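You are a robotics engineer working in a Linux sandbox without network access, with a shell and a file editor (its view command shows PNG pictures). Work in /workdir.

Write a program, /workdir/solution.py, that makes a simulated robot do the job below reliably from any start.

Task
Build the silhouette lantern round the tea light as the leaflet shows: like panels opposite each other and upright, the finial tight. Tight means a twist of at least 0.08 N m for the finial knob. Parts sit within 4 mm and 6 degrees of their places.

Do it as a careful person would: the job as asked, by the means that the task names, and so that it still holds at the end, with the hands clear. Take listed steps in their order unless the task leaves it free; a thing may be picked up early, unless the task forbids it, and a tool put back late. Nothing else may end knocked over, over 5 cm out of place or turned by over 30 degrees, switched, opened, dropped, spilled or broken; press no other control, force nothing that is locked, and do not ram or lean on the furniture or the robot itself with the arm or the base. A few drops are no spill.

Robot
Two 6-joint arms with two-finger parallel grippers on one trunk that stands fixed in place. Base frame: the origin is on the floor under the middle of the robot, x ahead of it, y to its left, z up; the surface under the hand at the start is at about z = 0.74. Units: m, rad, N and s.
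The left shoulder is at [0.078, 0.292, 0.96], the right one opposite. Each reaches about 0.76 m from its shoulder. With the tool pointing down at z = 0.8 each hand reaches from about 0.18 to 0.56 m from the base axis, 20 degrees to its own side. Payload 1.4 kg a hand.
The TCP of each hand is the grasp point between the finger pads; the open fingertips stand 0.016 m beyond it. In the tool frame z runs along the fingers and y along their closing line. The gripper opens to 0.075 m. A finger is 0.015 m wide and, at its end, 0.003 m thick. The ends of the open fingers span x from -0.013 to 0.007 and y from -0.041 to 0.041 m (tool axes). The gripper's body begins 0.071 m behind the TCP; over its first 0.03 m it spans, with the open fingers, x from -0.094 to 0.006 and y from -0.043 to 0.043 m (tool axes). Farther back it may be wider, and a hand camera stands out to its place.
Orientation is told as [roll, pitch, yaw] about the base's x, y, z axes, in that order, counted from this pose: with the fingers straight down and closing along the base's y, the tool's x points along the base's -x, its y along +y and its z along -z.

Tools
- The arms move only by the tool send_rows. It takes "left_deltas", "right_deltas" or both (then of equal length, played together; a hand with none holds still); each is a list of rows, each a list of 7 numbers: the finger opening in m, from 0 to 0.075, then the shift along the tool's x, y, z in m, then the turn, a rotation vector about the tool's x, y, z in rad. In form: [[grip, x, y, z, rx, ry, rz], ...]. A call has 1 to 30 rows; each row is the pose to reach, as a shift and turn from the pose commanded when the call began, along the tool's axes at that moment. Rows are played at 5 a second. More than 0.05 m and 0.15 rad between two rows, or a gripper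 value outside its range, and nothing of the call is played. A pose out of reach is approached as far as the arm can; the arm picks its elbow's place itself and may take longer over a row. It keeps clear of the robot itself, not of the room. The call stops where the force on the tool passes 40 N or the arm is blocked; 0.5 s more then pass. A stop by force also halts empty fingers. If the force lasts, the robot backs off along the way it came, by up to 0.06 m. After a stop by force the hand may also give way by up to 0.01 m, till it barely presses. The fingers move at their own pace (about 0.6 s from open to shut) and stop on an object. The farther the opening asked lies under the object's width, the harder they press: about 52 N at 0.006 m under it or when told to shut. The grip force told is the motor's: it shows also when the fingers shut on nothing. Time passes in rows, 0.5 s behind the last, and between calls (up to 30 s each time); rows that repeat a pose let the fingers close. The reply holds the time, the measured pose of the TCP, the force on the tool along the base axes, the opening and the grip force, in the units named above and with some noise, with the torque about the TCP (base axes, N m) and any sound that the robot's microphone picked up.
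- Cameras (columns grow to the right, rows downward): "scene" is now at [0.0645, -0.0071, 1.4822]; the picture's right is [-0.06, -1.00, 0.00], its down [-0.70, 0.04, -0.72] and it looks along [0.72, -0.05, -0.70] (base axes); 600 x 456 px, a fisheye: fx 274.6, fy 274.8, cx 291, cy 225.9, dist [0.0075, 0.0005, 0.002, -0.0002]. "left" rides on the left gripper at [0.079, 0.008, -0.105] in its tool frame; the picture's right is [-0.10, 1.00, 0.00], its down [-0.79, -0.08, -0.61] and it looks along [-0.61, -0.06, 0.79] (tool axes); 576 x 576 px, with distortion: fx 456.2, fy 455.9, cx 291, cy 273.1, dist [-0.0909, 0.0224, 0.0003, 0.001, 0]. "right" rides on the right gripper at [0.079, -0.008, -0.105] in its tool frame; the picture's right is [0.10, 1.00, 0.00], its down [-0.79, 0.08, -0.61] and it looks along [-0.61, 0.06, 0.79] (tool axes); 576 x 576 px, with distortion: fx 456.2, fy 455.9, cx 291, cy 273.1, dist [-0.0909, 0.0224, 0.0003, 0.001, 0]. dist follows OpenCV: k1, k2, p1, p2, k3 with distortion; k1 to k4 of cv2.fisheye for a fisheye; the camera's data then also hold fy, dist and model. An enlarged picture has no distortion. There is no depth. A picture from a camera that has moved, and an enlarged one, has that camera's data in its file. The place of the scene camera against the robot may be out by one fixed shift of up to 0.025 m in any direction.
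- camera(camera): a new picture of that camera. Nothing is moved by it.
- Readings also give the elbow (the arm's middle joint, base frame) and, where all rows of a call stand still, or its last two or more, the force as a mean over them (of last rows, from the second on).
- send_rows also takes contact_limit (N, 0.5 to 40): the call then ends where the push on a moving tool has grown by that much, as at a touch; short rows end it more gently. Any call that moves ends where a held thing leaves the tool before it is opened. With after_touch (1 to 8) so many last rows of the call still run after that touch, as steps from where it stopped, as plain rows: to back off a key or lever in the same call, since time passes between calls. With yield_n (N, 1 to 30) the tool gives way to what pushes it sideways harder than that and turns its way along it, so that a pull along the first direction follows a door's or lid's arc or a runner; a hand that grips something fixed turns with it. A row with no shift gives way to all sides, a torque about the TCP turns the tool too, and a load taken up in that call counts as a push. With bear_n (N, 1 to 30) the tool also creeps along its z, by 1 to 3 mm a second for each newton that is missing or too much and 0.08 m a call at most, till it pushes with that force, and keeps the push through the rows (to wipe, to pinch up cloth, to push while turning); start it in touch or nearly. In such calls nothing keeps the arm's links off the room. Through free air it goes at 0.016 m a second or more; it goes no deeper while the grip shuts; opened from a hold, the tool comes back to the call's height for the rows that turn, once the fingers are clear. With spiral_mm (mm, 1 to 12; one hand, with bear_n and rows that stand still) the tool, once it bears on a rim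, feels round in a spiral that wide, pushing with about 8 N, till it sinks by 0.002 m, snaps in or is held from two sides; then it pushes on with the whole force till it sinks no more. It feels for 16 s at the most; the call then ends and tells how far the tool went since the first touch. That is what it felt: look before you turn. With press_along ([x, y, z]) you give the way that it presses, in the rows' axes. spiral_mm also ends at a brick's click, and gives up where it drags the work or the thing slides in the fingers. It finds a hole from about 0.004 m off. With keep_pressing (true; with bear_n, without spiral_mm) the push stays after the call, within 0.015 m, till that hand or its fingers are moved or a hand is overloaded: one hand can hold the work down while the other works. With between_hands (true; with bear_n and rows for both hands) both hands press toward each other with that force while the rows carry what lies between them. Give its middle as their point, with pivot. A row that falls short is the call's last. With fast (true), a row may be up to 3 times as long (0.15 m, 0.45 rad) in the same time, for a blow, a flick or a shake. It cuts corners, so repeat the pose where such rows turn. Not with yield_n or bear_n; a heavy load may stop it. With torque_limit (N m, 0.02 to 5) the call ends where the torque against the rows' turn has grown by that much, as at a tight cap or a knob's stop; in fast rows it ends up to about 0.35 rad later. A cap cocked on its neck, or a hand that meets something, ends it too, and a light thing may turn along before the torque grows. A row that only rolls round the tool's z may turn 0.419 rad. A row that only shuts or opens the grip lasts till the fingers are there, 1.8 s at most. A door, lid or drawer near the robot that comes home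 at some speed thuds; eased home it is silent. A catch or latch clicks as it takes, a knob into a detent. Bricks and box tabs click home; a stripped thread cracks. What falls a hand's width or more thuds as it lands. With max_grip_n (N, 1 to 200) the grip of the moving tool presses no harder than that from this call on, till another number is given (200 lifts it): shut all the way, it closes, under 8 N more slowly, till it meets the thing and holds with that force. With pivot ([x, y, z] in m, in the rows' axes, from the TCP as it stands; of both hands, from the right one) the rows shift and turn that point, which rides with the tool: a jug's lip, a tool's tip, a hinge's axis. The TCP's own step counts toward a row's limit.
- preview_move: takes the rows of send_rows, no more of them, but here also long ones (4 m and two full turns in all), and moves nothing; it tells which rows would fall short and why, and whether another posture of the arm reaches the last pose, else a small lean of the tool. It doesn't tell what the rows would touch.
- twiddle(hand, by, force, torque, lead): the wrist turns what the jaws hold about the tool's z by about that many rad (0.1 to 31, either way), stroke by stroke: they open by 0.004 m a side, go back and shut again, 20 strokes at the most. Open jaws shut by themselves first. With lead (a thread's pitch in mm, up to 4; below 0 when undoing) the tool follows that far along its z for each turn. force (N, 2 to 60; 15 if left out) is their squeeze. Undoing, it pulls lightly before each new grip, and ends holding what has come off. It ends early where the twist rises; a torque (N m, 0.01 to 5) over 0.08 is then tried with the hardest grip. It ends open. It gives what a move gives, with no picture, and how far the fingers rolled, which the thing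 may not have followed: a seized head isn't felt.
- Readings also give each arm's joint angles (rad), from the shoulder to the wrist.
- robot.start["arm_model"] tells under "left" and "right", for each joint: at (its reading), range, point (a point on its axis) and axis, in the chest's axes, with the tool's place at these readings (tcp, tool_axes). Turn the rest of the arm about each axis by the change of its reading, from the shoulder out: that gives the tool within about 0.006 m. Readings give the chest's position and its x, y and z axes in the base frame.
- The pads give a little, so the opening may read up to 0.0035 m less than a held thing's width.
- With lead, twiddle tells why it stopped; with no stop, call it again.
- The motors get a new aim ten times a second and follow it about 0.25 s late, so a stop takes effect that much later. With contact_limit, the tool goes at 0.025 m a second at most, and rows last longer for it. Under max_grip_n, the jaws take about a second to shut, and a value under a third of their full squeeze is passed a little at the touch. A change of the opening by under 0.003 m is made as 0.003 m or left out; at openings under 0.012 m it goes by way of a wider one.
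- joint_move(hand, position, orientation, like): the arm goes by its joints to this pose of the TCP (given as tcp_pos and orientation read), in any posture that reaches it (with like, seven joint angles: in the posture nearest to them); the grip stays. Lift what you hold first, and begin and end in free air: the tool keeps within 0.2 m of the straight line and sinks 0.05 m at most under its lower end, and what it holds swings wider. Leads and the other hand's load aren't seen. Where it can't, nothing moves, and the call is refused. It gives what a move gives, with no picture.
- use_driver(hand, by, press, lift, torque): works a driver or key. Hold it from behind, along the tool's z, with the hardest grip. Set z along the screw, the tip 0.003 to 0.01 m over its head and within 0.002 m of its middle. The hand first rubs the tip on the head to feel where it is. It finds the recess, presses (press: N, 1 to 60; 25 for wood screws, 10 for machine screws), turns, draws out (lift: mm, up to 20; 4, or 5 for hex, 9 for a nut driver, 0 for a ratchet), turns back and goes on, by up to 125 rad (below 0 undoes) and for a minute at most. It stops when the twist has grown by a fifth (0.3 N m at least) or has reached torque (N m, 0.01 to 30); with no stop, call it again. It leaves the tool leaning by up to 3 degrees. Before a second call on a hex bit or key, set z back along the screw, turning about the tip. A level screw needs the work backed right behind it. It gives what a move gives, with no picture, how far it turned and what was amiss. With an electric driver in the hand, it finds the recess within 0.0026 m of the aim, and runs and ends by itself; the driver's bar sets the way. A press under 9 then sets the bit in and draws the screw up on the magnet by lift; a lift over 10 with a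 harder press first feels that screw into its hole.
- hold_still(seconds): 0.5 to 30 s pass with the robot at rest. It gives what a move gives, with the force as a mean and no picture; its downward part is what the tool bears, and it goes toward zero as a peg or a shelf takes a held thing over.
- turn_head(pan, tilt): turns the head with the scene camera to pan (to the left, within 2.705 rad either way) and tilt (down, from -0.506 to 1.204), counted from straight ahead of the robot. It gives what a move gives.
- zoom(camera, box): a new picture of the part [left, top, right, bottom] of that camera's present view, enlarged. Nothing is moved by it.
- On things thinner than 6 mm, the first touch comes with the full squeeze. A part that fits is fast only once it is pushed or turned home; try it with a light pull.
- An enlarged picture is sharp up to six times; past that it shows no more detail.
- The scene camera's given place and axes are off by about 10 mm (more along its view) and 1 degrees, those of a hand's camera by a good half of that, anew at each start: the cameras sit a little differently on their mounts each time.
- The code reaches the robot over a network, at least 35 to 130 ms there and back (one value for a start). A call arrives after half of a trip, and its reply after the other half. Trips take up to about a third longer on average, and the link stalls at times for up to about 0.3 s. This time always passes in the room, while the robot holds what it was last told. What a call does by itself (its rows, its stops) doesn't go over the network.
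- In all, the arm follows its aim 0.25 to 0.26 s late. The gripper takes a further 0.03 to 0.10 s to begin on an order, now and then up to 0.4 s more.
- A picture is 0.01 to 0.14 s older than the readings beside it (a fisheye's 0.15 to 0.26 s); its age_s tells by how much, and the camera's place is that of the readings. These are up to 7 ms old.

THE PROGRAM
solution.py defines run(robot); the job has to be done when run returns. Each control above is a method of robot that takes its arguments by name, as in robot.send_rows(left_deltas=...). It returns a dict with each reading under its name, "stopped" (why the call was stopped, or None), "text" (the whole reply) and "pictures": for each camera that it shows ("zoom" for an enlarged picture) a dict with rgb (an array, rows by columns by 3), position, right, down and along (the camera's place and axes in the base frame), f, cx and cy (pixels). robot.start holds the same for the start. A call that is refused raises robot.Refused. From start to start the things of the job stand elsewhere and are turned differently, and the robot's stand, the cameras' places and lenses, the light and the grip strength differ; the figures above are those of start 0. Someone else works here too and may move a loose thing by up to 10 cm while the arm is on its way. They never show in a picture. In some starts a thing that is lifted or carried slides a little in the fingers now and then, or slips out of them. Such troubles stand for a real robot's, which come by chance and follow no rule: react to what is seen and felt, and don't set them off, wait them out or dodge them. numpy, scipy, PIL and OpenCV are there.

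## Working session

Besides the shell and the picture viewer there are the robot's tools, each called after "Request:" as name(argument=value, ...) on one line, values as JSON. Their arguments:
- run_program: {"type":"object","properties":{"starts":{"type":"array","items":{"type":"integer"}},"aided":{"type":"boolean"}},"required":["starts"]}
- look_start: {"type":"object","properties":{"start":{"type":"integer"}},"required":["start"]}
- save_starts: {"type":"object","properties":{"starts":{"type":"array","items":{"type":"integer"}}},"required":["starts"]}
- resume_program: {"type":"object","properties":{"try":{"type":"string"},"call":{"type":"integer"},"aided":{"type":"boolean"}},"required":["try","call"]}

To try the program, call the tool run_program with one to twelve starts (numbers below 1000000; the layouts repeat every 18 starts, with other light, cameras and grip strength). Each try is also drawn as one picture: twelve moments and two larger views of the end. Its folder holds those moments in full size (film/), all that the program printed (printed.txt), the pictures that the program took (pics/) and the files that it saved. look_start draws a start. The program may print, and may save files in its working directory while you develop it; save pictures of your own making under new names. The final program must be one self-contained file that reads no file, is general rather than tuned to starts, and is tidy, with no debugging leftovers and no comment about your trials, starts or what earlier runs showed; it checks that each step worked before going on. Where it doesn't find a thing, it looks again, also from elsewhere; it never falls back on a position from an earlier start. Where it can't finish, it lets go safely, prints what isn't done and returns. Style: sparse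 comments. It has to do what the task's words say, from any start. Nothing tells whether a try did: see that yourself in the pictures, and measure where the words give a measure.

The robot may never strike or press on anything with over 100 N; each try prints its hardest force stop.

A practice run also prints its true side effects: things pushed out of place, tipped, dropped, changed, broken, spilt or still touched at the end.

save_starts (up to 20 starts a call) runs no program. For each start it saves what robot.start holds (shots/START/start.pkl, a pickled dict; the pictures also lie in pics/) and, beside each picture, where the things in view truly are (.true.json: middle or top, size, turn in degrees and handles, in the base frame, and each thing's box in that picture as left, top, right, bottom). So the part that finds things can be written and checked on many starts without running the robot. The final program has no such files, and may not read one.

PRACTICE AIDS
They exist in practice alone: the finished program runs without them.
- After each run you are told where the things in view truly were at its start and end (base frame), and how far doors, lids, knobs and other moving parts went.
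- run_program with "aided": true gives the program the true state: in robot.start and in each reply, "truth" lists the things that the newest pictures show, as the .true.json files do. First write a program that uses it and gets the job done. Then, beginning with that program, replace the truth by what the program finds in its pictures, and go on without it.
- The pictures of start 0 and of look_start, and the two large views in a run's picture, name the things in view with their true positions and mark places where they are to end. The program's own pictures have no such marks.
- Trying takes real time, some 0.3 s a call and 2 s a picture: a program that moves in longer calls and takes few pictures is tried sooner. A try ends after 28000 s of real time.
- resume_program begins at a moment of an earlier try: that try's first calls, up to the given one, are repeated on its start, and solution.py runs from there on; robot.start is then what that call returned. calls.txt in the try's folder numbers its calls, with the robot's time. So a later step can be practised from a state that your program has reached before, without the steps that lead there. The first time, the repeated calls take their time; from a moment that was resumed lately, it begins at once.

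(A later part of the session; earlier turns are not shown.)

View /tmp/a.png

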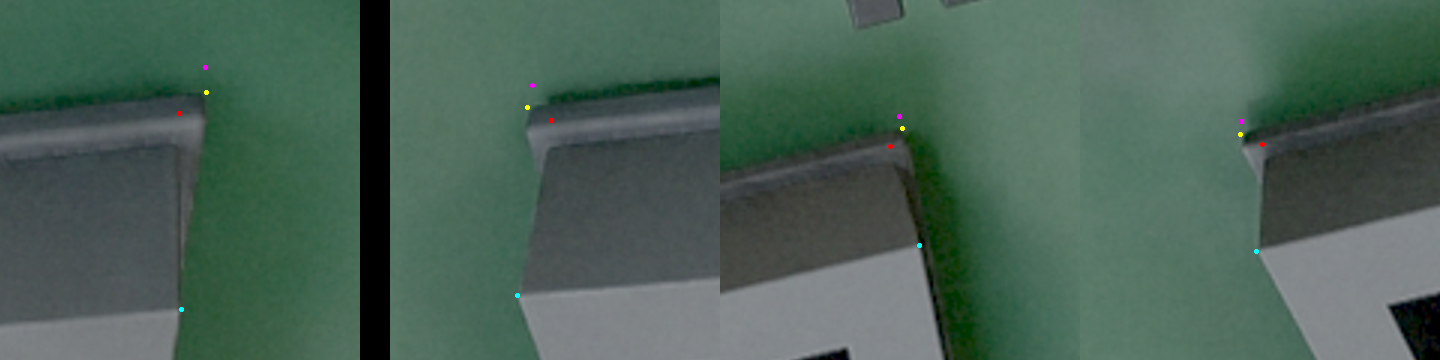

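```bash
cd /workdir && ls -la . src dev && wc -l src/*.py dev/*.py && cat build.sh
```

```text
.:
total 116
drwxr-xr-x  9 agent agent  4096 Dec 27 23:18 .
drwxr-xr-x 22 root  root   4096 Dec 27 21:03 ..
-rw-r--r--  1 agent agent    35 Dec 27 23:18 .gitignore
drwxr-xr-x  2 agent agent  4096 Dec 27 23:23 __pycache__
-rwxr-xr-x  1 agent agent   288 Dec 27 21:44 build.sh
drwxr-xr-x  2 agent agent  4096 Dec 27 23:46 dev
-rw-r--r--  1 agent agent   578 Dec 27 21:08 mont.py
drwxr-xr-x  2 agent agent  4096 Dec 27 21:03 pics
drwxr-xr-x 17 agent agent  4096 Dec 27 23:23 runs
drwxr-xr-x 20 agent agent  4096 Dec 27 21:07 shots
-rw-r--r--  1 agent agent 65514 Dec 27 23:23 solution.py
drwxr-xr-x  2 agent agent  4096 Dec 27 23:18 src
drwxr-xr-x  3 agent agent  4096 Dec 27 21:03 start0

dev:
total 112
drwxr-xr-x 2 agent agent 4096 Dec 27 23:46 .
drwxr-xr-x 9 agent agent 4096 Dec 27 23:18 ..
-rw-r--r-- 1 agent agent 1344 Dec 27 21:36 ba.py
-rw-r--r-- 1 agent agent 1131 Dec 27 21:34 ba2.py
-rw-r--r-- 1 agent agent 2319 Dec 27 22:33 common.py
-rw-r--r-- 1 agent agent 1672 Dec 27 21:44 exp1.py
-rw-r--r-- 1 agent agent 3969 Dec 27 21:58 exp2.py
-rw-r--r-- 1 agent agent 4622 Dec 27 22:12 exp3.py
-rw-r--r-- 1 agent agent 4739 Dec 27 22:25 exp4.py
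-rw-r--r-- 1 agent agent  680 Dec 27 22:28 exp5.py
-rw-r--r-- 1 agent agent 5775 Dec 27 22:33 exp6.py
-rw-r--r-- 1 agent agent  744 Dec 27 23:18 exp7.py
-rw-r--r-- 1 agent agent  865 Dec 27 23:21 exp8.py
-rw-r--r-- 1 agent agent 1657 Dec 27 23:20 fake.py
-rw-r--r-- 1 agent agent 3676 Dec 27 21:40 fing.py
-rw-r--r-- 1 agent agent  890 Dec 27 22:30 grip.py
-rw-r--r-- 1 agent agent 6131 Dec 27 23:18 harness.py
-rw-r--r-- 1 agent agent 1445 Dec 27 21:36 kfit.py
-rw-r--r-- 1 agent agent 1028 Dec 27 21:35 kin.py
-rw-r--r-- 1 agent agent 2650 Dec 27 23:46 lash.py
-rw-r--r-- 1 agent agent 1600 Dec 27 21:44 off.py
-rw-r--r-- 1 agent agent 2099 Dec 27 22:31 plans.py
-rw-r--r-- 1 agent agent 1087 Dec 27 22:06 plot.py
-rw-r--r-- 1 agent agent 3339 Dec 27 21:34 trk.py

src:
total 84
drwxr-xr-x 2 agent agent  4096 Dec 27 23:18 .
drwxr-xr-x 9 agent agent  4096 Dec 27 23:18 ..
-rw-r--r-- 1 agent agent  1936 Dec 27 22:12 a_geom.py
-rw-r--r-- 1 agent agent  2902 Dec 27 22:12 b_shape.py
-rw-r--r-- 1 agent agent 10294 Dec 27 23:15 c_vision.py
-rw-r--r-- 1 agent agent  4414 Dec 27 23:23 d_models.py
-rw-r--r-- 1 agent agent 10547 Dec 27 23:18 e_arm.py
-rw-r--r-- 1 agent agent  5169 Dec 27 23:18 f_room.py
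-rw-r--r-- 1 agent agent  3811 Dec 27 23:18 g_parts.py
-rw-r--r-- 1 agent agent  8486 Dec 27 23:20 h_bench.py
-rw-r--r-- 1 agent agent 11080 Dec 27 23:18 i_fit.py
    86 src/a_geom.py
    70 src/b_shape.py
   223 src/c_vision.py
    89 src/d_models.py
   231 src/e_arm.py
   116 src/f_room.py
    84 src/g_parts.py
   175 src/h_bench.py
   225 src/i_fit.py
    25 dev/ba.py
    23 dev/ba2.py
    38 dev/common.py
    25 dev/exp1.py
    60 dev/exp2.py
    65 dev/exp3.py
    55 dev/exp4.py
    12 dev/exp5.py
    77 dev/exp6.py
    11 dev/exp7.py
    16 dev/exp8.py
    28 dev/fake.py
    62 dev/fing.py
    13 dev/grip.py
   113 dev/harness.py
    25 dev/kfit.py
    22 dev/kin.py
    50 dev/lash.py
    27 dev/off.py
    27 dev/plans.py
    17 dev/plot.py
    64 dev/trk.py
  2154 total
#!/bin/bash
# ./build.sh            -> final solution.py ; ./build.sh exp.py -> dev build with harness + experiment
cd /workdir
if [ -z "$1" ]; then cat src/*.py > solution.py; else cat src/*.py dev/harness.py "$@" > solution.py; fi
python3 -m py_compile solution.py && wc -l solution.py
```

```bash
cd /workdir && cat src/a_geom.py src/b_shape.py src/c_vision.py
```

```text
from functools import lru_cache

import numpy as np
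from scipy import ndimage as ndi
from scipy.sparse.csgraph import dijkstra
from scipy.spatial import ConvexHull
from scipy.spatial.transform import Rotation

MM = 0.001
DEG = np.pi / 180
EX, EY, EZ = np.eye(3)
DOWN = np.diag([-1.0, 1.0, -1.0])


class Failed(Exception):
    pass


# ---------------------------------------------------------------- geometry

def unit(v):
    return v / np.linalg.norm(v, axis=-1, keepdims=True)


def turn(w):
    a = np.sqrt(w[0] ** 2 + w[1] ** 2 + w[2] ** 2)
    if a < 1e-12:
        return np.eye(3)
    k = np.array([[0, -w[2], w[1]], [w[2], 0, -w[0]], [-w[1], w[0], 0]]) / a
    return np.eye(3) + np.sin(a) * k + (1 - np.cos(a)) * k @ k


def turn_of(R):
    return Rotation.from_matrix(R[:3, :3]).as_rotvec()


def pose(p=(0, 0, 0), R=None):
    T = np.eye(4)
    T[:3, 3] = p
    if R is not None:
        T[:3, :3] = R
    return T


def twist(x):
    return pose(x[:3], turn(x[3:6]))


def twist_of(T):
    return np.r_[T[:3, 3], turn_of(T)]


def inv(T):
    return pose(-T[:3, :3].T @ T[:3, 3], T[:3, :3].T)


def apply(T, P):
    return np.asarray(P, float) @ T[:3, :3].T + T[:3, 3]


def gap(A, B):
    """Shift and turn from pose A to pose B, in the outer frame."""
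    return np.r_[B[:3, 3] - A[:3, 3], turn_of(B[:3, :3] @ A[:3, :3].T)]


def nudged(T, d):
    d = np.r_[d, np.zeros(6 - len(d))]
    return pose(T[:3, 3] + d[:3], turn(d[3:]) @ T[:3, :3])


def swung(T, point, w):
    """Pose T turned by the rotation vector w about a point of the outer frame."""
    return pose(point, turn(w)) @ pose(-np.asarray(point)) @ T


def between(A, B, n):
    return [nudged(A, gap(A, B) * k / n) for k in range(1, n + 1)]


def jacobian(fn, x, step=1e-6):
    y = fn(x)
    return y, np.stack([(fn(x + step * e) - y) / step for e in np.eye(len(x))], -1)


def wrap(a, period=2 * np.pi):
    return (a + period / 2) % period - period / 2


# ---------------------------------------------------------------- shapes

DARK = np.ones(3) / np.sqrt(3)
ANY = np.zeros(3)


def edge(a, b, face, out, behind=ANY, tint=ANY, step=3 * MM):
    """Samples of an edge: point, tangent, face normal, way off the face, a normal that has to
    look away from the camera, and the colour change met on leaving the face."""
    a, b = np.asarray(a, float), np.asarray(b, float)
    n = max(1, round(np.linalg.norm(b - a) / step))
    points = a + (b - a) * (0.05 + 0.9 * (np.arange(n)[:, None] + 0.5) / n)
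    return np.c_[points, np.tile(np.r_[unit(b - a), face, out, behind, tint], (n, 1))]


def outline(points, tint=ANY, folds=None, step=3 * MM):
    """The edges of a convex piece: its silhouette and, if a tint is given for them, its sharp folds."""
    hull = ConvexHull(points)
    normals, found = hull.equations[:, :3], []
    for i, corners in enumerate(hull.simplices):
        for k, j in enumerate(hull.neighbors[i]):
            cos = normals[i] @ normals[j]
            if cos < 0.9999:
                a, b = hull.points[np.delete(corners, k)]
                out = unit(normals[j] - cos * normals[i])
                found.append(edge(a, b, normals[i], out, normals[j], tint, step))
                if folds is not None and cos < 0.9 and tuple(normals[i, ::-1]) > tuple(normals[j, ::-1]):
                    found.append(edge(a, b, normals[i], out, -normals[j], folds, step))
    return np.vstack(found)


def square(centre, half, inward, tint, step):
    sign = -1 if inward else 1
    return np.vstack([edge(centre + half * (d - e), centre + half * (d + e), EZ, sign * d, ANY, tint, step)
                      for d, e in ((EX, EY), (EY, EX), (-EX, EY), (-EY, EX))])


def box(xs, ys, zs):
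    return np.array([[x, y, z] for x in xs for y in ys for z in zs]) * MM


def lathe(profile, n=36):
    a = np.arange(n) * 2 * np.pi / n
    return np.vstack([np.c_[r * np.cos(a), r * np.sin(a), np.full(n, z)] for r, z in profile]) * MM


class Shape:
    """Convex pieces, which hide and obstruct, and the edges that are looked for in pictures."""

    def __init__(self, pieces, edges=(), black=False):
        self.pieces, self.black = pieces, black
        self.planes = [np.unique(ConvexHull(p).equations.round(7), axis=0) for p in pieces]
        self.edges = np.vstack(edges) if len(edges) else np.zeros((0, 18))


class Frame:
    """A pose, in the world or on a parent; with a spread it is free to be fitted."""

    def __init__(self, T, spread=None, parent=None, shape=None):
        self.T, self.parent, self.shape = T, parent, shape
        self.spread = None if spread is None else np.asarray(spread, float) * MM
        self.support = 0.0

    def world(self):
        return self.T if self.parent is None else self.parent.world() @ self.T

    def chain(self):
        return [self] + (self.parent.chain() if self.parent else [])


# ---------------------------------------------------------------- model fitting in pictures

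class View:
    def __init__(self, picture, eye=None):
        self.rgb, self.f = picture["rgb"], picture["f"]
        self.centre = np.array([picture["cx"], picture["cy"]])
        self.size = np.array(self.rgb.shape[1::-1])
        self.eye = eye or Frame(told_pose(picture))
        self.tone = np.sqrt(self.rgb.astype(np.float32) + 4)
        self.soft = ndi.gaussian_filter(self.tone, (0.9, 0.9, 0))
        self.grain = float(np.median(np.abs(self.soft[:, 2:] - self.soft[:, :-2])))
        self.slopes = {}

    def pixels(self, world):
        P = apply(inv(self.eye.world()), world)
        return P[..., :2] / np.maximum(P[..., 2:], 1e-3) * self.f + self.centre

    def rays(self, uv):
        uv = (np.asarray(uv, float) - self.centre) / self.f
        return unit(np.concatenate([uv, np.ones_like(uv[..., :1])], -1)) @ self.eye.world()[:3, :3].T

    def holds(self, uv, margin=5):
        return ((uv > margin) & (uv < self.size - 1 - margin)).all(-1)

    def colours(self, uv):
        at = [uv[..., 1], uv[..., 0]]
        return np.stack([ndi.map_coordinates(self.soft[..., k], at, order=1, mode="nearest") for k in range(3)], -1)

    def slope(self, blur):
        if blur not in self.slopes:
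            smooth = ndi.gaussian_filter(self.tone, (blur, blur, 0))
            self.slopes[blur] = np.stack(np.gradient(smooth, axis=(1, 0)), -1) * 2.5 * blur
        return self.slopes[blur]


def told_pose(picture):
    u, _, vt = np.linalg.svd(np.array([picture["right"], picture["down"], picture["along"]]).T)
    return pose(picture["position"], u @ vt)


def ray_hits(origin, points, body, swell):
    """For rays from origin (0) through points (1): where each first enters the body, else inf."""
    back = inv(body.world())
    start = apply(back, origin)
    ways = apply(back, points) - start
    first = np.full(len(points), np.inf)
    for planes in body.shape.planes:
        height = planes[:, :3] @ start + planes[:, 3] - swell
        if (height < 0).all():
            continue
        rate = ways @ planes[:, :3].T
        t = -height / np.where(np.abs(rate) < 1e-12, 1e-12, rate)
        enter = np.where(rate < 0, t, 0).max(1)
        leave = np.where(rate >= 0, t, np.inf).min(1)
        first = np.where(enter < leave, np.minimum(first, enter), first)
    return first


def visible_edges(view, body, others):
    T, origin = body.world(), view.eye.world()[:3, 3]
    E = body.shape.edges
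    towards = unit(apply(inv(T), origin) - E[:, :3])
    E = E[((E[:, 6:9] * towards).sum(1) > 0) & ((E[:, 12:15] * towards).sum(1) <= 0)]
    E = E[view.holds(view.pixels(apply(T, E[:, :3])))]
    points = apply(T, E[:, :3])
    keep = ray_hits(origin, points, body, -0.15 * MM) > 0.999
    for other in others:
        if other is not body:
            hit = ray_hits(origin, points, other, 0)
            keep &= np.isinf(hit) if body.shape.black and other.shape.black else hit > 0.997
    return E[keep]


def projected(view, T, E):
    points = apply(T, E[:, :3])
    uv = view.pixels(points)
    along = unit(view.pixels(points + 1e-5 * E[:, 3:6] @ T[:3, :3].T) - uv)
    normal = np.c_[-along[:, 1], along[:, 0]]
    outward = view.pixels(points + 1e-5 * E[:, 9:12] @ T[:3, :3].T) - uv
    return uv, normal * np.where((normal * outward).sum(1) < 0, -1, 1)[:, None]


def contrast(change, tint):
    return np.where(tint.any(-1), (change * tint).sum(-1), np.linalg.norm(change, axis=-1))


def edge_score(view, uv, normal, tint, blur):
    """How well edges with these normals show at uv (any leading axes), from 0 to 1."""
    at = np.clip(np.rint(uv).astype(int), 0, view.size - 1)
    slope = view.slope(blur)[at[..., 1], at[..., 0]]
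    across = contrast((slope * normal[..., None, :]).sum(-1), tint)
    along = np.linalg.norm(slope[..., 0] * normal[..., 1:] - slope[..., 1] * normal[..., :1], axis=-1)
    across = np.maximum(across - along, 0)
    return across / (across + 0.8) * view.holds(uv, 0)


def best_shift(view, uv, normal, tint, reach):
    shift, pick = np.zeros(2), slice(None, None, 1 + len(uv) // 160)
    while reach > 2:
        step = max(1, int(np.ceil(reach / 18)))
        line = np.arange(-np.ceil(reach / step), np.ceil(reach / step) + 1) * step
        grid = np.stack(np.meshgrid(line, line), -1).reshape(-1, 2)
        score = edge_score(view, uv[pick] + shift + grid[:, None], normal[pick], tint[pick], 1 + (step > 1) + (step > 3))
        shift = shift + grid[np.argmax(score.mean(1) * (1 - 0.15 * (grid ** 2).sum(1) / reach ** 2))]
        reach = 1.5 * step
    return shift


def pose_scores(view, E, poses, blur):
    """The edge score of a body at each of many poses."""
    E, scores = E[::1 + len(E) // 150], []
    for T in np.array_split(inv(view.eye.world()) @ poses, 1 + len(poses) // 1500):
        P, along, out = (E[:, k:k + 3] @ T[:, :3, :3].transpose(0, 2, 1) for k in (0, 3, 9))
        P = P + T[:, None, :3, 3]
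        xy = P[..., :2] / np.maximum(P[..., 2:], 1e-3)
        normal = unit(along[..., :2] - xy * along[..., 2:])[..., ::-1] * [-1, 1]
        normal *= np.sign((normal * (out[..., :2] - xy * out[..., 2:])).sum(-1, keepdims=True))
        scores.append(edge_score(view, xy * view.f + view.centre, normal, E[:, 15:], blur).mean(1))
    return np.concatenate(scores)


def grid(*lines):
    """Poses for all combinations of shifts along x, y, z and turns about them."""
    x = np.stack(np.meshgrid(*lines, indexing="ij"), -1).reshape(-1, 6)
    poses = np.tile(np.eye(4), (len(x), 1, 1))
    poses[:, :3, 3], poses[:, :3, :3] = x[:, :3], Rotation.from_rotvec(x[:, 3:]).as_matrix()
    return poses


def span(reach, step):
    return np.arange(-round(reach / step), round(reach / step) + 1) * step


def seek(views, body, bodies, poses):
    """The one of these poses in the world at which the body's edges show best, and its score."""
    total, count = np.zeros(len(poses)), 1e-9
    for view in views:
        E = visible_edges(view, body, bodies)
        if len(E) > 8:
            scale = view.f / np.linalg.norm(body.world()[:3, 3] - view.eye.world()[:3, 3])
            total += len(E) * pose_scores(view, E, poses, int(np.clip(0.6 * MM * scale + 0.5, 1, 3)))
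            count += len(E)
    return poses[total.argmax()], total.max() / count


def find_edges(view, uv, normal, tint, reach):
    s = np.arange(-np.ceil(reach) - 1.5, np.ceil(reach) + 1.6, 0.5)
    along = np.c_[-normal[:, 1], normal[:, 0]][:, None]
    line = uv[:, None] + s[:, None] * normal[:, None]
    profile = sum(view.colours(line + k * along) for k in (-2.2, 0, 2.2)) / 3
    rise, s = contrast(profile[:, 4:] - profile[:, :-4], tint[:, None]), s[2:-2]
    a, b, c = rise[:, :-2], rise[:, 1:-1], rise[:, 2:]
    merit = np.where((b >= a) & (b >= c), b * np.exp(-0.5 * (s[1:-1] / reach) ** 2), -1)
    rows, i = np.arange(len(uv)), merit.argmax(1)
    a, b, c = a[rows, i], b[rows, i], c[rows, i]
    offset = s[1:-1][i] + 0.25 * (a - c) / np.minimum(a - 2 * b + c, -1e-6)
    floor = 0.06 + 3 * view.grain
    weight = np.clip(b / floor - 1, 0, 1) * (merit[rows, i] > 0)
    return uv + np.clip(offset, s[0], s[-1])[:, None] * normal, weight


def fit(views, bodies, reach, pairs, stages=(1.0, 0.7, 0.45, 0.3, 0.3)):
    """Moves the free frames of the views and bodies till the bodies' edges lie on those of the
    pictures. reach (m) is how far a body may appear from where it is expected. Each body's
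    support becomes the share of its visible edges that was found."""
    free = []
    for frame in [f for start in [v.eye for v in views] + bodies for f in start.chain()]:
        if frame.spread is not None and frame not in free:
            free.append(frame)
    priors = [f.T for f in free]
    matches = []
    for stage, width in enumerate(stages):
        matches = []
        for view, body in pairs:
            E = visible_edges(view, body, bodies)
            if len(E) < 4:
                continue
            T = body.world()
            scale = view.f / np.linalg.norm(apply(T, E[:, :3].mean(0)) - view.eye.world()[:3, 3])
            uv, normal = projected(view, T, E)
            if stage < 2:
                uv = uv + best_shift(view, uv, normal, E[:, 15:], reach * scale / (1 + 3 * stage))
            leash = max(1.5, width * (1.2 * MM + 0.15 * reach * (stage < 2)) * scale + 0.6)
            found, weight = find_edges(view, uv, normal, E[:, 15:], leash)
            matches.append((view, body, E, found, normal, weight, leash, 0.4 + 0.12 * MM * scale))
        for _ in range(4):
            adjust(free, priors, matches)
    for body in bodies:
        body.shares = {}
    for view, body, E, found, normal, weight, _, noise in matches:
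        miss = ((view.pixels(apply(body.world(), E[:, :3])) - found) * normal).sum(1)
        body.shares[view] = (((np.abs(miss) < 1.5 * noise) & (weight > 0.3)).sum(), len(E))
    for body in bodies:
        hits, total = np.sum([(0, 4), *body.shares.values()], 0)
        body.support = hits / total
    return matches


def adjust(free, priors, matches):
    if not free:
        return
    spread = np.concatenate([f.spread for f in free])
    H = np.diag(spread ** -2)
    g = np.concatenate([twist_of(inv(T) @ f.T) for T, f in zip(priors, free)]) / spread ** 2
    for view, body, E, found, normal, weight, leash, noise in matches:
        points, eye = apply(body.world(), E[:, :3]), view.eye.world()
        P = apply(inv(eye), points)
        miss = ((P[:, :2] / P[:, 2:] * view.f + view.centre - found) * normal).sum(1)
        pull = np.c_[normal, -(normal * P[:, :2]).sum(1) / P[:, 2]] * view.f / P[:, 2:] @ eye[:3, :3].T
        J = np.zeros((len(E), len(spread)))
        for sign, start in ((1, body), (-1, view.eye)):
            for frame in start.chain():
                if frame in free:
                    F, k = frame.world(), 6 * free.index(frame)
                    J[:, k:k + 6] += sign * np.c_[pull @ F[:3, :3], np.cross(points - F[:3, 3], pull) @ F[:3, :3]]
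        w = weight / (1 + (miss / (0.3 * leash)) ** 2) / noise ** 2
        H += J.T @ (J * w[:, None])
        g += J.T @ (w * miss)
    step = -np.linalg.solve(H, g)
    for k, frame in enumerate(free):
        frame.T = frame.T @ twist(step[6 * k:6 * k + 6])
```

```bash
cd /workdir && cat src/d_models.py src/e_arm.py
```

```text
# ---------------------------------------------------------------- the kit and the gripper (mm)

PAPER = unit(np.array([0.2, 0.3, 0.9]))
SOCKET = 36 * MM
BASE_HEIGHT = 26 * MM
CORNERS = [np.array([a, b, 0]) * SOCKET for a, b in ((1, -1), (1, 1), (-1, -1), (-1, 1))]


def base_shape():
    a = np.arange(40) * np.pi / 20
    ring = [edge(r * MM * (d - 0.05 * e) + 6.2 * MM * EZ, r * MM * (d + 0.05 * e) + 6.2 * MM * EZ, EZ, s * d, s * d)
            for d, e in zip(np.c_[np.cos(a), np.sin(a), 0 * a], np.c_[-np.sin(a), np.cos(a), 0 * a])
            for r, s in ((22.6, 1), (20.4, -1))]
    holes = [square(c, 6.25 * MM, True, -DARK, 2.2 * MM) for c in CORNERS]
    return Shape([box((-54, 54), (-54, 54), (-26, 0))], [square(ANY, 54 * MM, False, ANY, 4 * MM), *holes, *ring])


def post_shape():
    """Origin at the middle of its foot."""
    tenon, shaft = box((-5.7, 5.7), (-5.7, 5.7), (0, 20)), box((-5.85, 5.85), (-5.85, 5.85), (20, 108))
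    E, F = outline(tenon, DARK, step=0.8 * MM), outline(shaft, DARK, step=2.5 * MM)
    edges = [E[E[:, 2] < 0.1 * MM], E[np.abs(E[:, 5]) > 0.5][::3], F[np.abs(F[:, 5]) > 0.5]]
    crown = np.array([[5.9, -5.9], [5.9, -1.7], [3.2, -1.7], [3.2, 1.7], [5.9, 1.7], [5.9, 5.9]])
    for k in range(4):
        line = np.c_[crown, np.full(6, 108)] * MM @ turn(k * 90 * DEG * EZ)
        edges += [edge(a, b, EZ, unit(np.cross(b - a, EZ)), step=1.4 * MM) for a, b in zip(line, line[1:])]
    return Shape([tenon, shaft], edges, black=True)


def panel_shape():
    """Origin at the middle of its lower edge, x along that edge."""
    plate = box((-32.5, 32.5), (-1.2, 1.2), (0, 86))
    edges = [outline(plate, folds=ANY)]
    for side in (1, -1):
        window = box((-26.5, 26.5), (1.2 * side,), (6, 80))[[0, 1, 3, 2, 0]]
        for a, b in zip(window, window[1:]):
            inward = unit(window[:4].mean(0) - (a + b) / 2)
            edges.append(edge(a, b, side * EY, inward, inward, PAPER))
    return Shape([plate], edges)


def turned_shape(profiles):
    return Shape([lathe(p, 12) for p in profiles],
                 [outline(lathe(p, 36 if max(p)[0] > 5 else 12), ANY, ANY, 2.5 * MM) for p in profiles])


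def roof_shape():
    skirt = box((-46, 46), (-46, 46), (0, 7))
    hat = np.vstack([box((-48, 48), (-48, 48), (7, 9)), box((-14, 14), (-14, 14), (30,))])
    knob = turned_shape([[(13.9, 30), (13.9, 49)], [(2.9, 49), (2.9, 54), (2, 55)]])
    edges = np.vstack([outline(skirt, step=4 * MM), outline(hat, ANY, ANY, 4 * MM), knob.edges])
    hidden = np.isclose(edges[:, 2, None], np.array([30, 49]) * MM).any(1) & (edges[:, 8] < -0.5)
    return Shape([skirt, hat] + knob.pieces, [edges[~hidden]])


def finger_shape(opening):
    edges = []
    for side in (1, -1):
        tip, kink, shoulder, nail, heel, back = (
            np.array([[4.5, 2.2, 14.9], [6.6, 6.3, -14.6], [7, 19.5, -46], [4.5, -0.6, 14.9], [-8.2, -0.6, 14.7],
                      [-34.6, 0.3, -18.9]]) * MM + opening / 2 * EY) * [1, side, 1]
        out = side * EY
        edges += [edge(tip, kink, EX, out, ANY, DARK), edge(kink, shoulder, EX, out, ANY, DARK),
                  edge(nail, tip, EX, EZ, ANY, DARK, 1.4 * MM), edge(nail, heel, -out, EZ, ANY, DARK),
                  edge(heel, back, -out, -EX, ANY, DARK)]
    return Shape([], edges)


@lru_cache(None)
def gripper_shape(opening):
    y = opening / 2 - 0.6
    pieces = [box((-94, 7), (-47, 47), (-101, -71)), box((-84, -14), (-30, 30), (-205, -101)),
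              box((-14, 80), (-12, 12), (-135, -123)), box((79, 111), (-22, 22), (-145, -112))]
    for side in (1, -1):
        levels = [box(xs, (side * y, side * (y + t)), zs) for xs, t, zs in (
            ((-10, 6), 4, (16,)), ((-34, 7), 8, (-14.6,)), ((-62, 8), 20, (-42,)), ((-94, 8), 28, (-54, -72)))]
        pieces += [np.vstack(pair) for pair in zip(levels, levels[1:])]
    return Shape(pieces, black=True)


BASE, POST, PANEL, ROOF = base_shape(), post_shape(), panel_shape(), roof_shape()
LIGHT = turned_shape([[(18, 0), (19, 1), (19, 18)], [(1.9, 18), (3.6, 23.5), (0.6, 35)]])
FINIAL = turned_shape([[(11, 0), (11, 8)], [(11, 8.2), (13, 12.3), (13, 21.3), (8.1, 28.3), (2.7, 31)]])
RACK = Shape([box((-15, 15), (-88, 88), (0, 24))])
HOLDER = Shape([box((-25, 25), (-8, 8), (0, 14))])
BOARD = Shape([box((-400, 400), (-700, 700), (-50, 0))])
TRUNK = Shape([box((-200, 105), (-170, 170), (0, 920)), box((-200, 80), (-150, 150), (920, 1600))])


# ---------------------------------------------------------------- arms

JOINTS = [0, 1, 3, 4, 5, 6]
OPEN = 0.075
LEVER = np.array([1, 1, 1, 0.15, 0.15, 0.15])
STIFFNESS = np.array([80, 80, 80, 10, 10, 10])


def upright(yaw, lean):
    """Tool axes with the closing line level, the camera behind and the fingers leaning ahead."""
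    return turn(yaw * EZ) @ turn(-lean * EY) @ DOWN


def framing(lens, eye, points, margin):
    """The square part of a camera's picture that holds these points."""
    P = apply(inv(eye), points)
    xy = P[:, :2] / np.maximum(P[:, 2:], 0.01)
    r = np.maximum(np.linalg.norm(xy, axis=1, keepdims=True), 1e-9)
    if lens["model"] == "fisheye":
        xy = xy * np.arctan(r) / r
    else:
        xy = xy * (1 + lens["dist"][0] * np.minimum(r, 1) ** 2 + lens["dist"][1] * np.minimum(r, 1) ** 4)
    size = np.array(lens["rgb"].shape[1::-1])
    uv = np.clip(xy * lens["f"] + [lens["cx"], lens["cy"]], 0, size)
    side = np.ptp(uv, axis=0).max() + 2 * margin * lens["f"] / max(P[:, 2].mean(), 0.05)
    side = np.clip(side, 70, size.min())
    corner = np.clip((uv.min(0) + uv.max(0) - side) / 2, 0, size - side)
    return [float(c) for c in (*corner, *(corner + side))]


class Arm:
    def __init__(self, robot, name):
        self.robot, self.name, self.side = robot, name, 1 if name == "left" else -1
        model, chest = robot.start["arm_model"][name], np.array(robot.start["chest position"])
        self.zero = np.array(model["at"])[JOINTS]
        self.points = np.array(model["point"])[JOINTS] + chest
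        self.axes = unit(np.array(model["axis"])[JOINTS])
        self.low, self.high = np.array(model["range"])[JOINTS].T
        u, _, vt = np.linalg.svd(np.array(model["tool_axes"]).T)
        self.rest = pose(np.array(model["tcp"]) + chest, u @ vt)
        self.errors, self.sightings, self.patch = np.zeros(15), [], np.eye(4)
        self.hand, self.load = Frame(np.eye(4)), None
        self.note(robot.start)
        self.lens = robot.start["pictures"][name]
        self.eye = Frame(inv(self.told) @ told_pose(self.lens), parent=self.hand)
        self.command, self.aim, self.grip = self.told, self.q, OPEN
        self.sag = np.array([0, -4, -3, 0, 0, 0]) * MM
        self.drag = np.array([9, 23, 15, 14, 11, 12]) * MM

    def links(self, q):
        T, axes, points = np.eye(4), [], []
        for axis, point, angle in zip(self.axes, self.points, q - self.zero):
            axes.append(T[:3, :3] @ axis)
            points.append(apply(T, point))
            R = turn(axis * angle)
            T = T @ pose(point - R @ point, R)
        return T @ self.rest, np.array(axes), np.array(points)

    def forward(self, q):
        return self.links(q)[0]

    def rates(self, q):
        T, axes, points = self.links(q)
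        return T, np.r_[np.cross(axes, T[:3, 3] - points).T, axes.T]

    def inverse(self, goal, q):
        for _ in range(25):
            T, J = self.rates(q)
            miss = gap(T, goal)
            if np.abs(miss).max() < 2e-6:
                return q
            q = q + np.clip(np.linalg.solve(J.T @ J + 1e-6 * np.eye(6), J.T @ miss), -0.4, 0.4)
        return None

    def modelled(self, q, errors):
        return pose(errors[6:9]) @ self.forward(q + errors[:6]) @ twist(errors[9:])

    def tool(self, q):
        """Where the tool truly is at these joint readings, as far as the camera has told."""
        return self.modelled(q, self.errors) @ self.patch

    def leeway(self, q):
        return min((q - self.low).min(), (self.high - q).min(), q[2] - 0.25)

    def joints(self, goal, near=None, margin=0.02):
        if near is None:
            bearing = np.arctan2(*(goal[:3, 3] - self.points[0])[1::-1])
            yaw = np.arctan2(-goal[0, 1], goal[1, 1])
            near = np.array([-self.side * bearing, 0.8, 1.1, 1.2, 1.57, self.side * wrap(yaw - bearing)])
        e = self.errors
        q = self.inverse(pose(-e[6:9]) @ goal @ inv(twist(e[9:]) @ self.patch), near + e[:6])
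        return None if q is None or self.leeway(q - e[:6]) < margin else q - e[:6]

    def learn(self, lasting=True):
        """Takes in the hand's pose as a picture has just shown it."""
        if lasting:
            self.sightings = [s for s in self.sightings if np.abs(s[0] - self.q).max() > 0.06][-19:]
            self.sightings.append((self.q, self.hand.T))
            spread = np.array([50] * 6 + [15] * 3 + [2.5] * 3 + [8] * 3) * MM

            def misses(errors):
                rows = [gap(self.modelled(q, errors), T) * LEVER / (0.8 * MM) for q, T in self.sightings]
                return np.concatenate(rows + [errors / spread])

            for _ in range(2 if len(self.sightings) < 4 else 1):
                miss, J = jacobian(misses, self.errors)
                self.errors = self.errors - np.linalg.lstsq(J, miss, rcond=None)[0]
        self.patch = inv(self.modelled(self.q, self.errors)) @ self.hand.T

    def note(self, reply):
        R = Rotation.from_euler("xyz", reply[self.name + "_orientation"]).as_matrix()
        self.told = pose(reply[self.name + "_tcp_pos"], R @ DOWN)
        read = np.array(reply[self.name + "_joint angles"])[JOINTS]
        q = self.inverse(self.told, read)
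        self.q = read if q is None else q
        self.width = reply[self.name + "_gripper_width"]
        self.hand.T, self.hand.shape = self.tool(self.q), gripper_shape(round(self.width / MM))
        self.reply = reply

    def jump(self, q):
        """Goes there by the joints, which also makes the commanded pose known."""
        T = self.forward(q)
        angles = Rotation.from_matrix(T[:3, :3] @ DOWN).as_euler("xyz")
        self.note(self.robot.joint_move(hand=self.name, position=T[:3, 3].tolist(), orientation=angles.tolist(),
                                        like=np.insert(q, 2, 0).tolist()))
        self.command, self.aim = T, q

    def play(self, aims, rest=1, **options):
        """Sends joint aims as rows; says whether all were played."""
        rows, last = [], self.aim
        for aim in aims:
            aim = np.clip(aim, self.low + 0.004, self.high - 0.004)
            step = gap(self.forward(last), self.forward(aim))
            n = int(max(np.linalg.norm(step[:3]) / 0.04, np.linalg.norm(step[3:]) / 0.13)) + 1
            rows += list(np.linspace(last, aim, n + 1)[1:])
            last = aim
        rows += [last] * rest
        for k in range(0, len(rows), 30):
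            part = rows[k:k + 30]
            deltas = [[self.grip, *twist_of(inv(self.command) @ self.forward(q))] for q in part]
            reply = self.robot.send_rows(**{self.name + "_deltas": deltas}, **options)
            self.note(reply)
            if reply["stopped"] or "out of reach" in reply["text"]:
                self.command, self.aim = self.told, self.q
                return False
            self.command, self.aim = self.forward(part[-1]), part[-1]
        return True

    def follow(self, path, loads=None):
        """Moves through joint positions, leading each joint by what its friction and its load take."""
        aims, last, way = [], self.q, np.zeros(6)
        for k, q in enumerate(path):
            ahead = path[min(k + 3, len(path) - 1)] - last
            way = np.where(np.abs(ahead) > 0.0012, np.sign(ahead), way)
            aims.append(q + self.sag + way * self.drag + (0 if loads is None else loads[k] / STIFFNESS))
            last = q
        first, done = self.q, self.play(aims)
        if done and loads is None:
            miss = np.clip(last - self.q, -0.008, 0.008) * (np.abs(last - first) > 0.003)
            self.sag, self.drag = self.sag + 0.2 * miss, np.clip(self.drag + 0.12 * miss * way, 0.004, 0.04)
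        return done

    def path(self, poses):
        qs = [self.q]
        for T in poses:
            qs.append(self.joints(T, qs[-1], 0.0))
            if qs[-1] is None:
                raise Failed("a pose is out of reach")
        return qs[1:]

    def slide(self, goal, step=8 * MM):
        n = int(np.abs(gap(self.hand.T, goal) * LEVER).max() / step) + 2
        return self.follow(self.path(between(self.hand.T, goal, n)))

    def press(self, poses, point, force, start=None):
        """Goes through the poses while a point of the hand pushes with a force that grows from start."""
        path = self.path(poses)
        forces = np.linspace(force if start is None else start, force, len(path) + 1)[1:]
        loads = []
        for q, F in zip(path, forces):
            T, J = self.rates(q)
            loads.append(J.T @ np.r_[F, np.cross(T[:3, :3] @ point, F)])
        return self.follow(path, loads)

    def reach(self, goal, tolerance, tries=3):
        for _ in range(tries):
            self.slide(goal)
            if np.abs(gap(self.hand.T, goal)[:3]).max() < tolerance:
                break

    def carry(self, pose_of_load):
        return self.slide(pose_of_load @ inv(self.load.T))

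    def push(self, pose_of_load, rows, point, force, start=None):
        """Moves the load to a pose while a point of it pushes with a force."""
        poses = between(self.hand.T, pose_of_load @ inv(self.load.T), rows)
        return self.press(poses, apply(self.load.T, point), force, start)

    def relax(self):
        self.play([self.q + self.sag])

    def set_grip(self, opening, **options):
        self.grip = float(opening)
        self.play([], **options)

    def view(self, points, margin):
        corners = framing(self.lens, self.eye.world(), points, margin)
        return View(self.robot.zoom(camera=self.name, box=corners)["pictures"]["zoom"], self.eye)

    def calibrate(self):
        """Finds the camera's place on the gripper from the fingers' outlines."""
        shots = []
        for opening in (0.04, OPEN):
            self.set_grip(opening)
            self.play([], rest=3)
            picture = self.robot.zoom(camera=self.name, box=[40, 76, 540, 576])["pictures"]["zoom"]
            shots.append((picture, finger_shape(self.width)))
        best = None
        for depth in (0, -8 * MM, 8 * MM):
            eye = Frame(self.eye.T @ pose(depth * EZ), [4, 4, 8, 7, 7, 7])
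            views = [View(picture, eye) for picture, _ in shots]
            fingers = [Frame(np.eye(4), shape=shape) for _, shape in shots]
            fit(views, fingers, 14 * MM, list(zip(views, fingers)))
            support = min(f.support for f in fingers)
            if best is None or support > best[0]:
                best = support, eye.T
        if best[0] > 0.6:
            self.eye.T = best[1]
        return best[0] > 0.6
```

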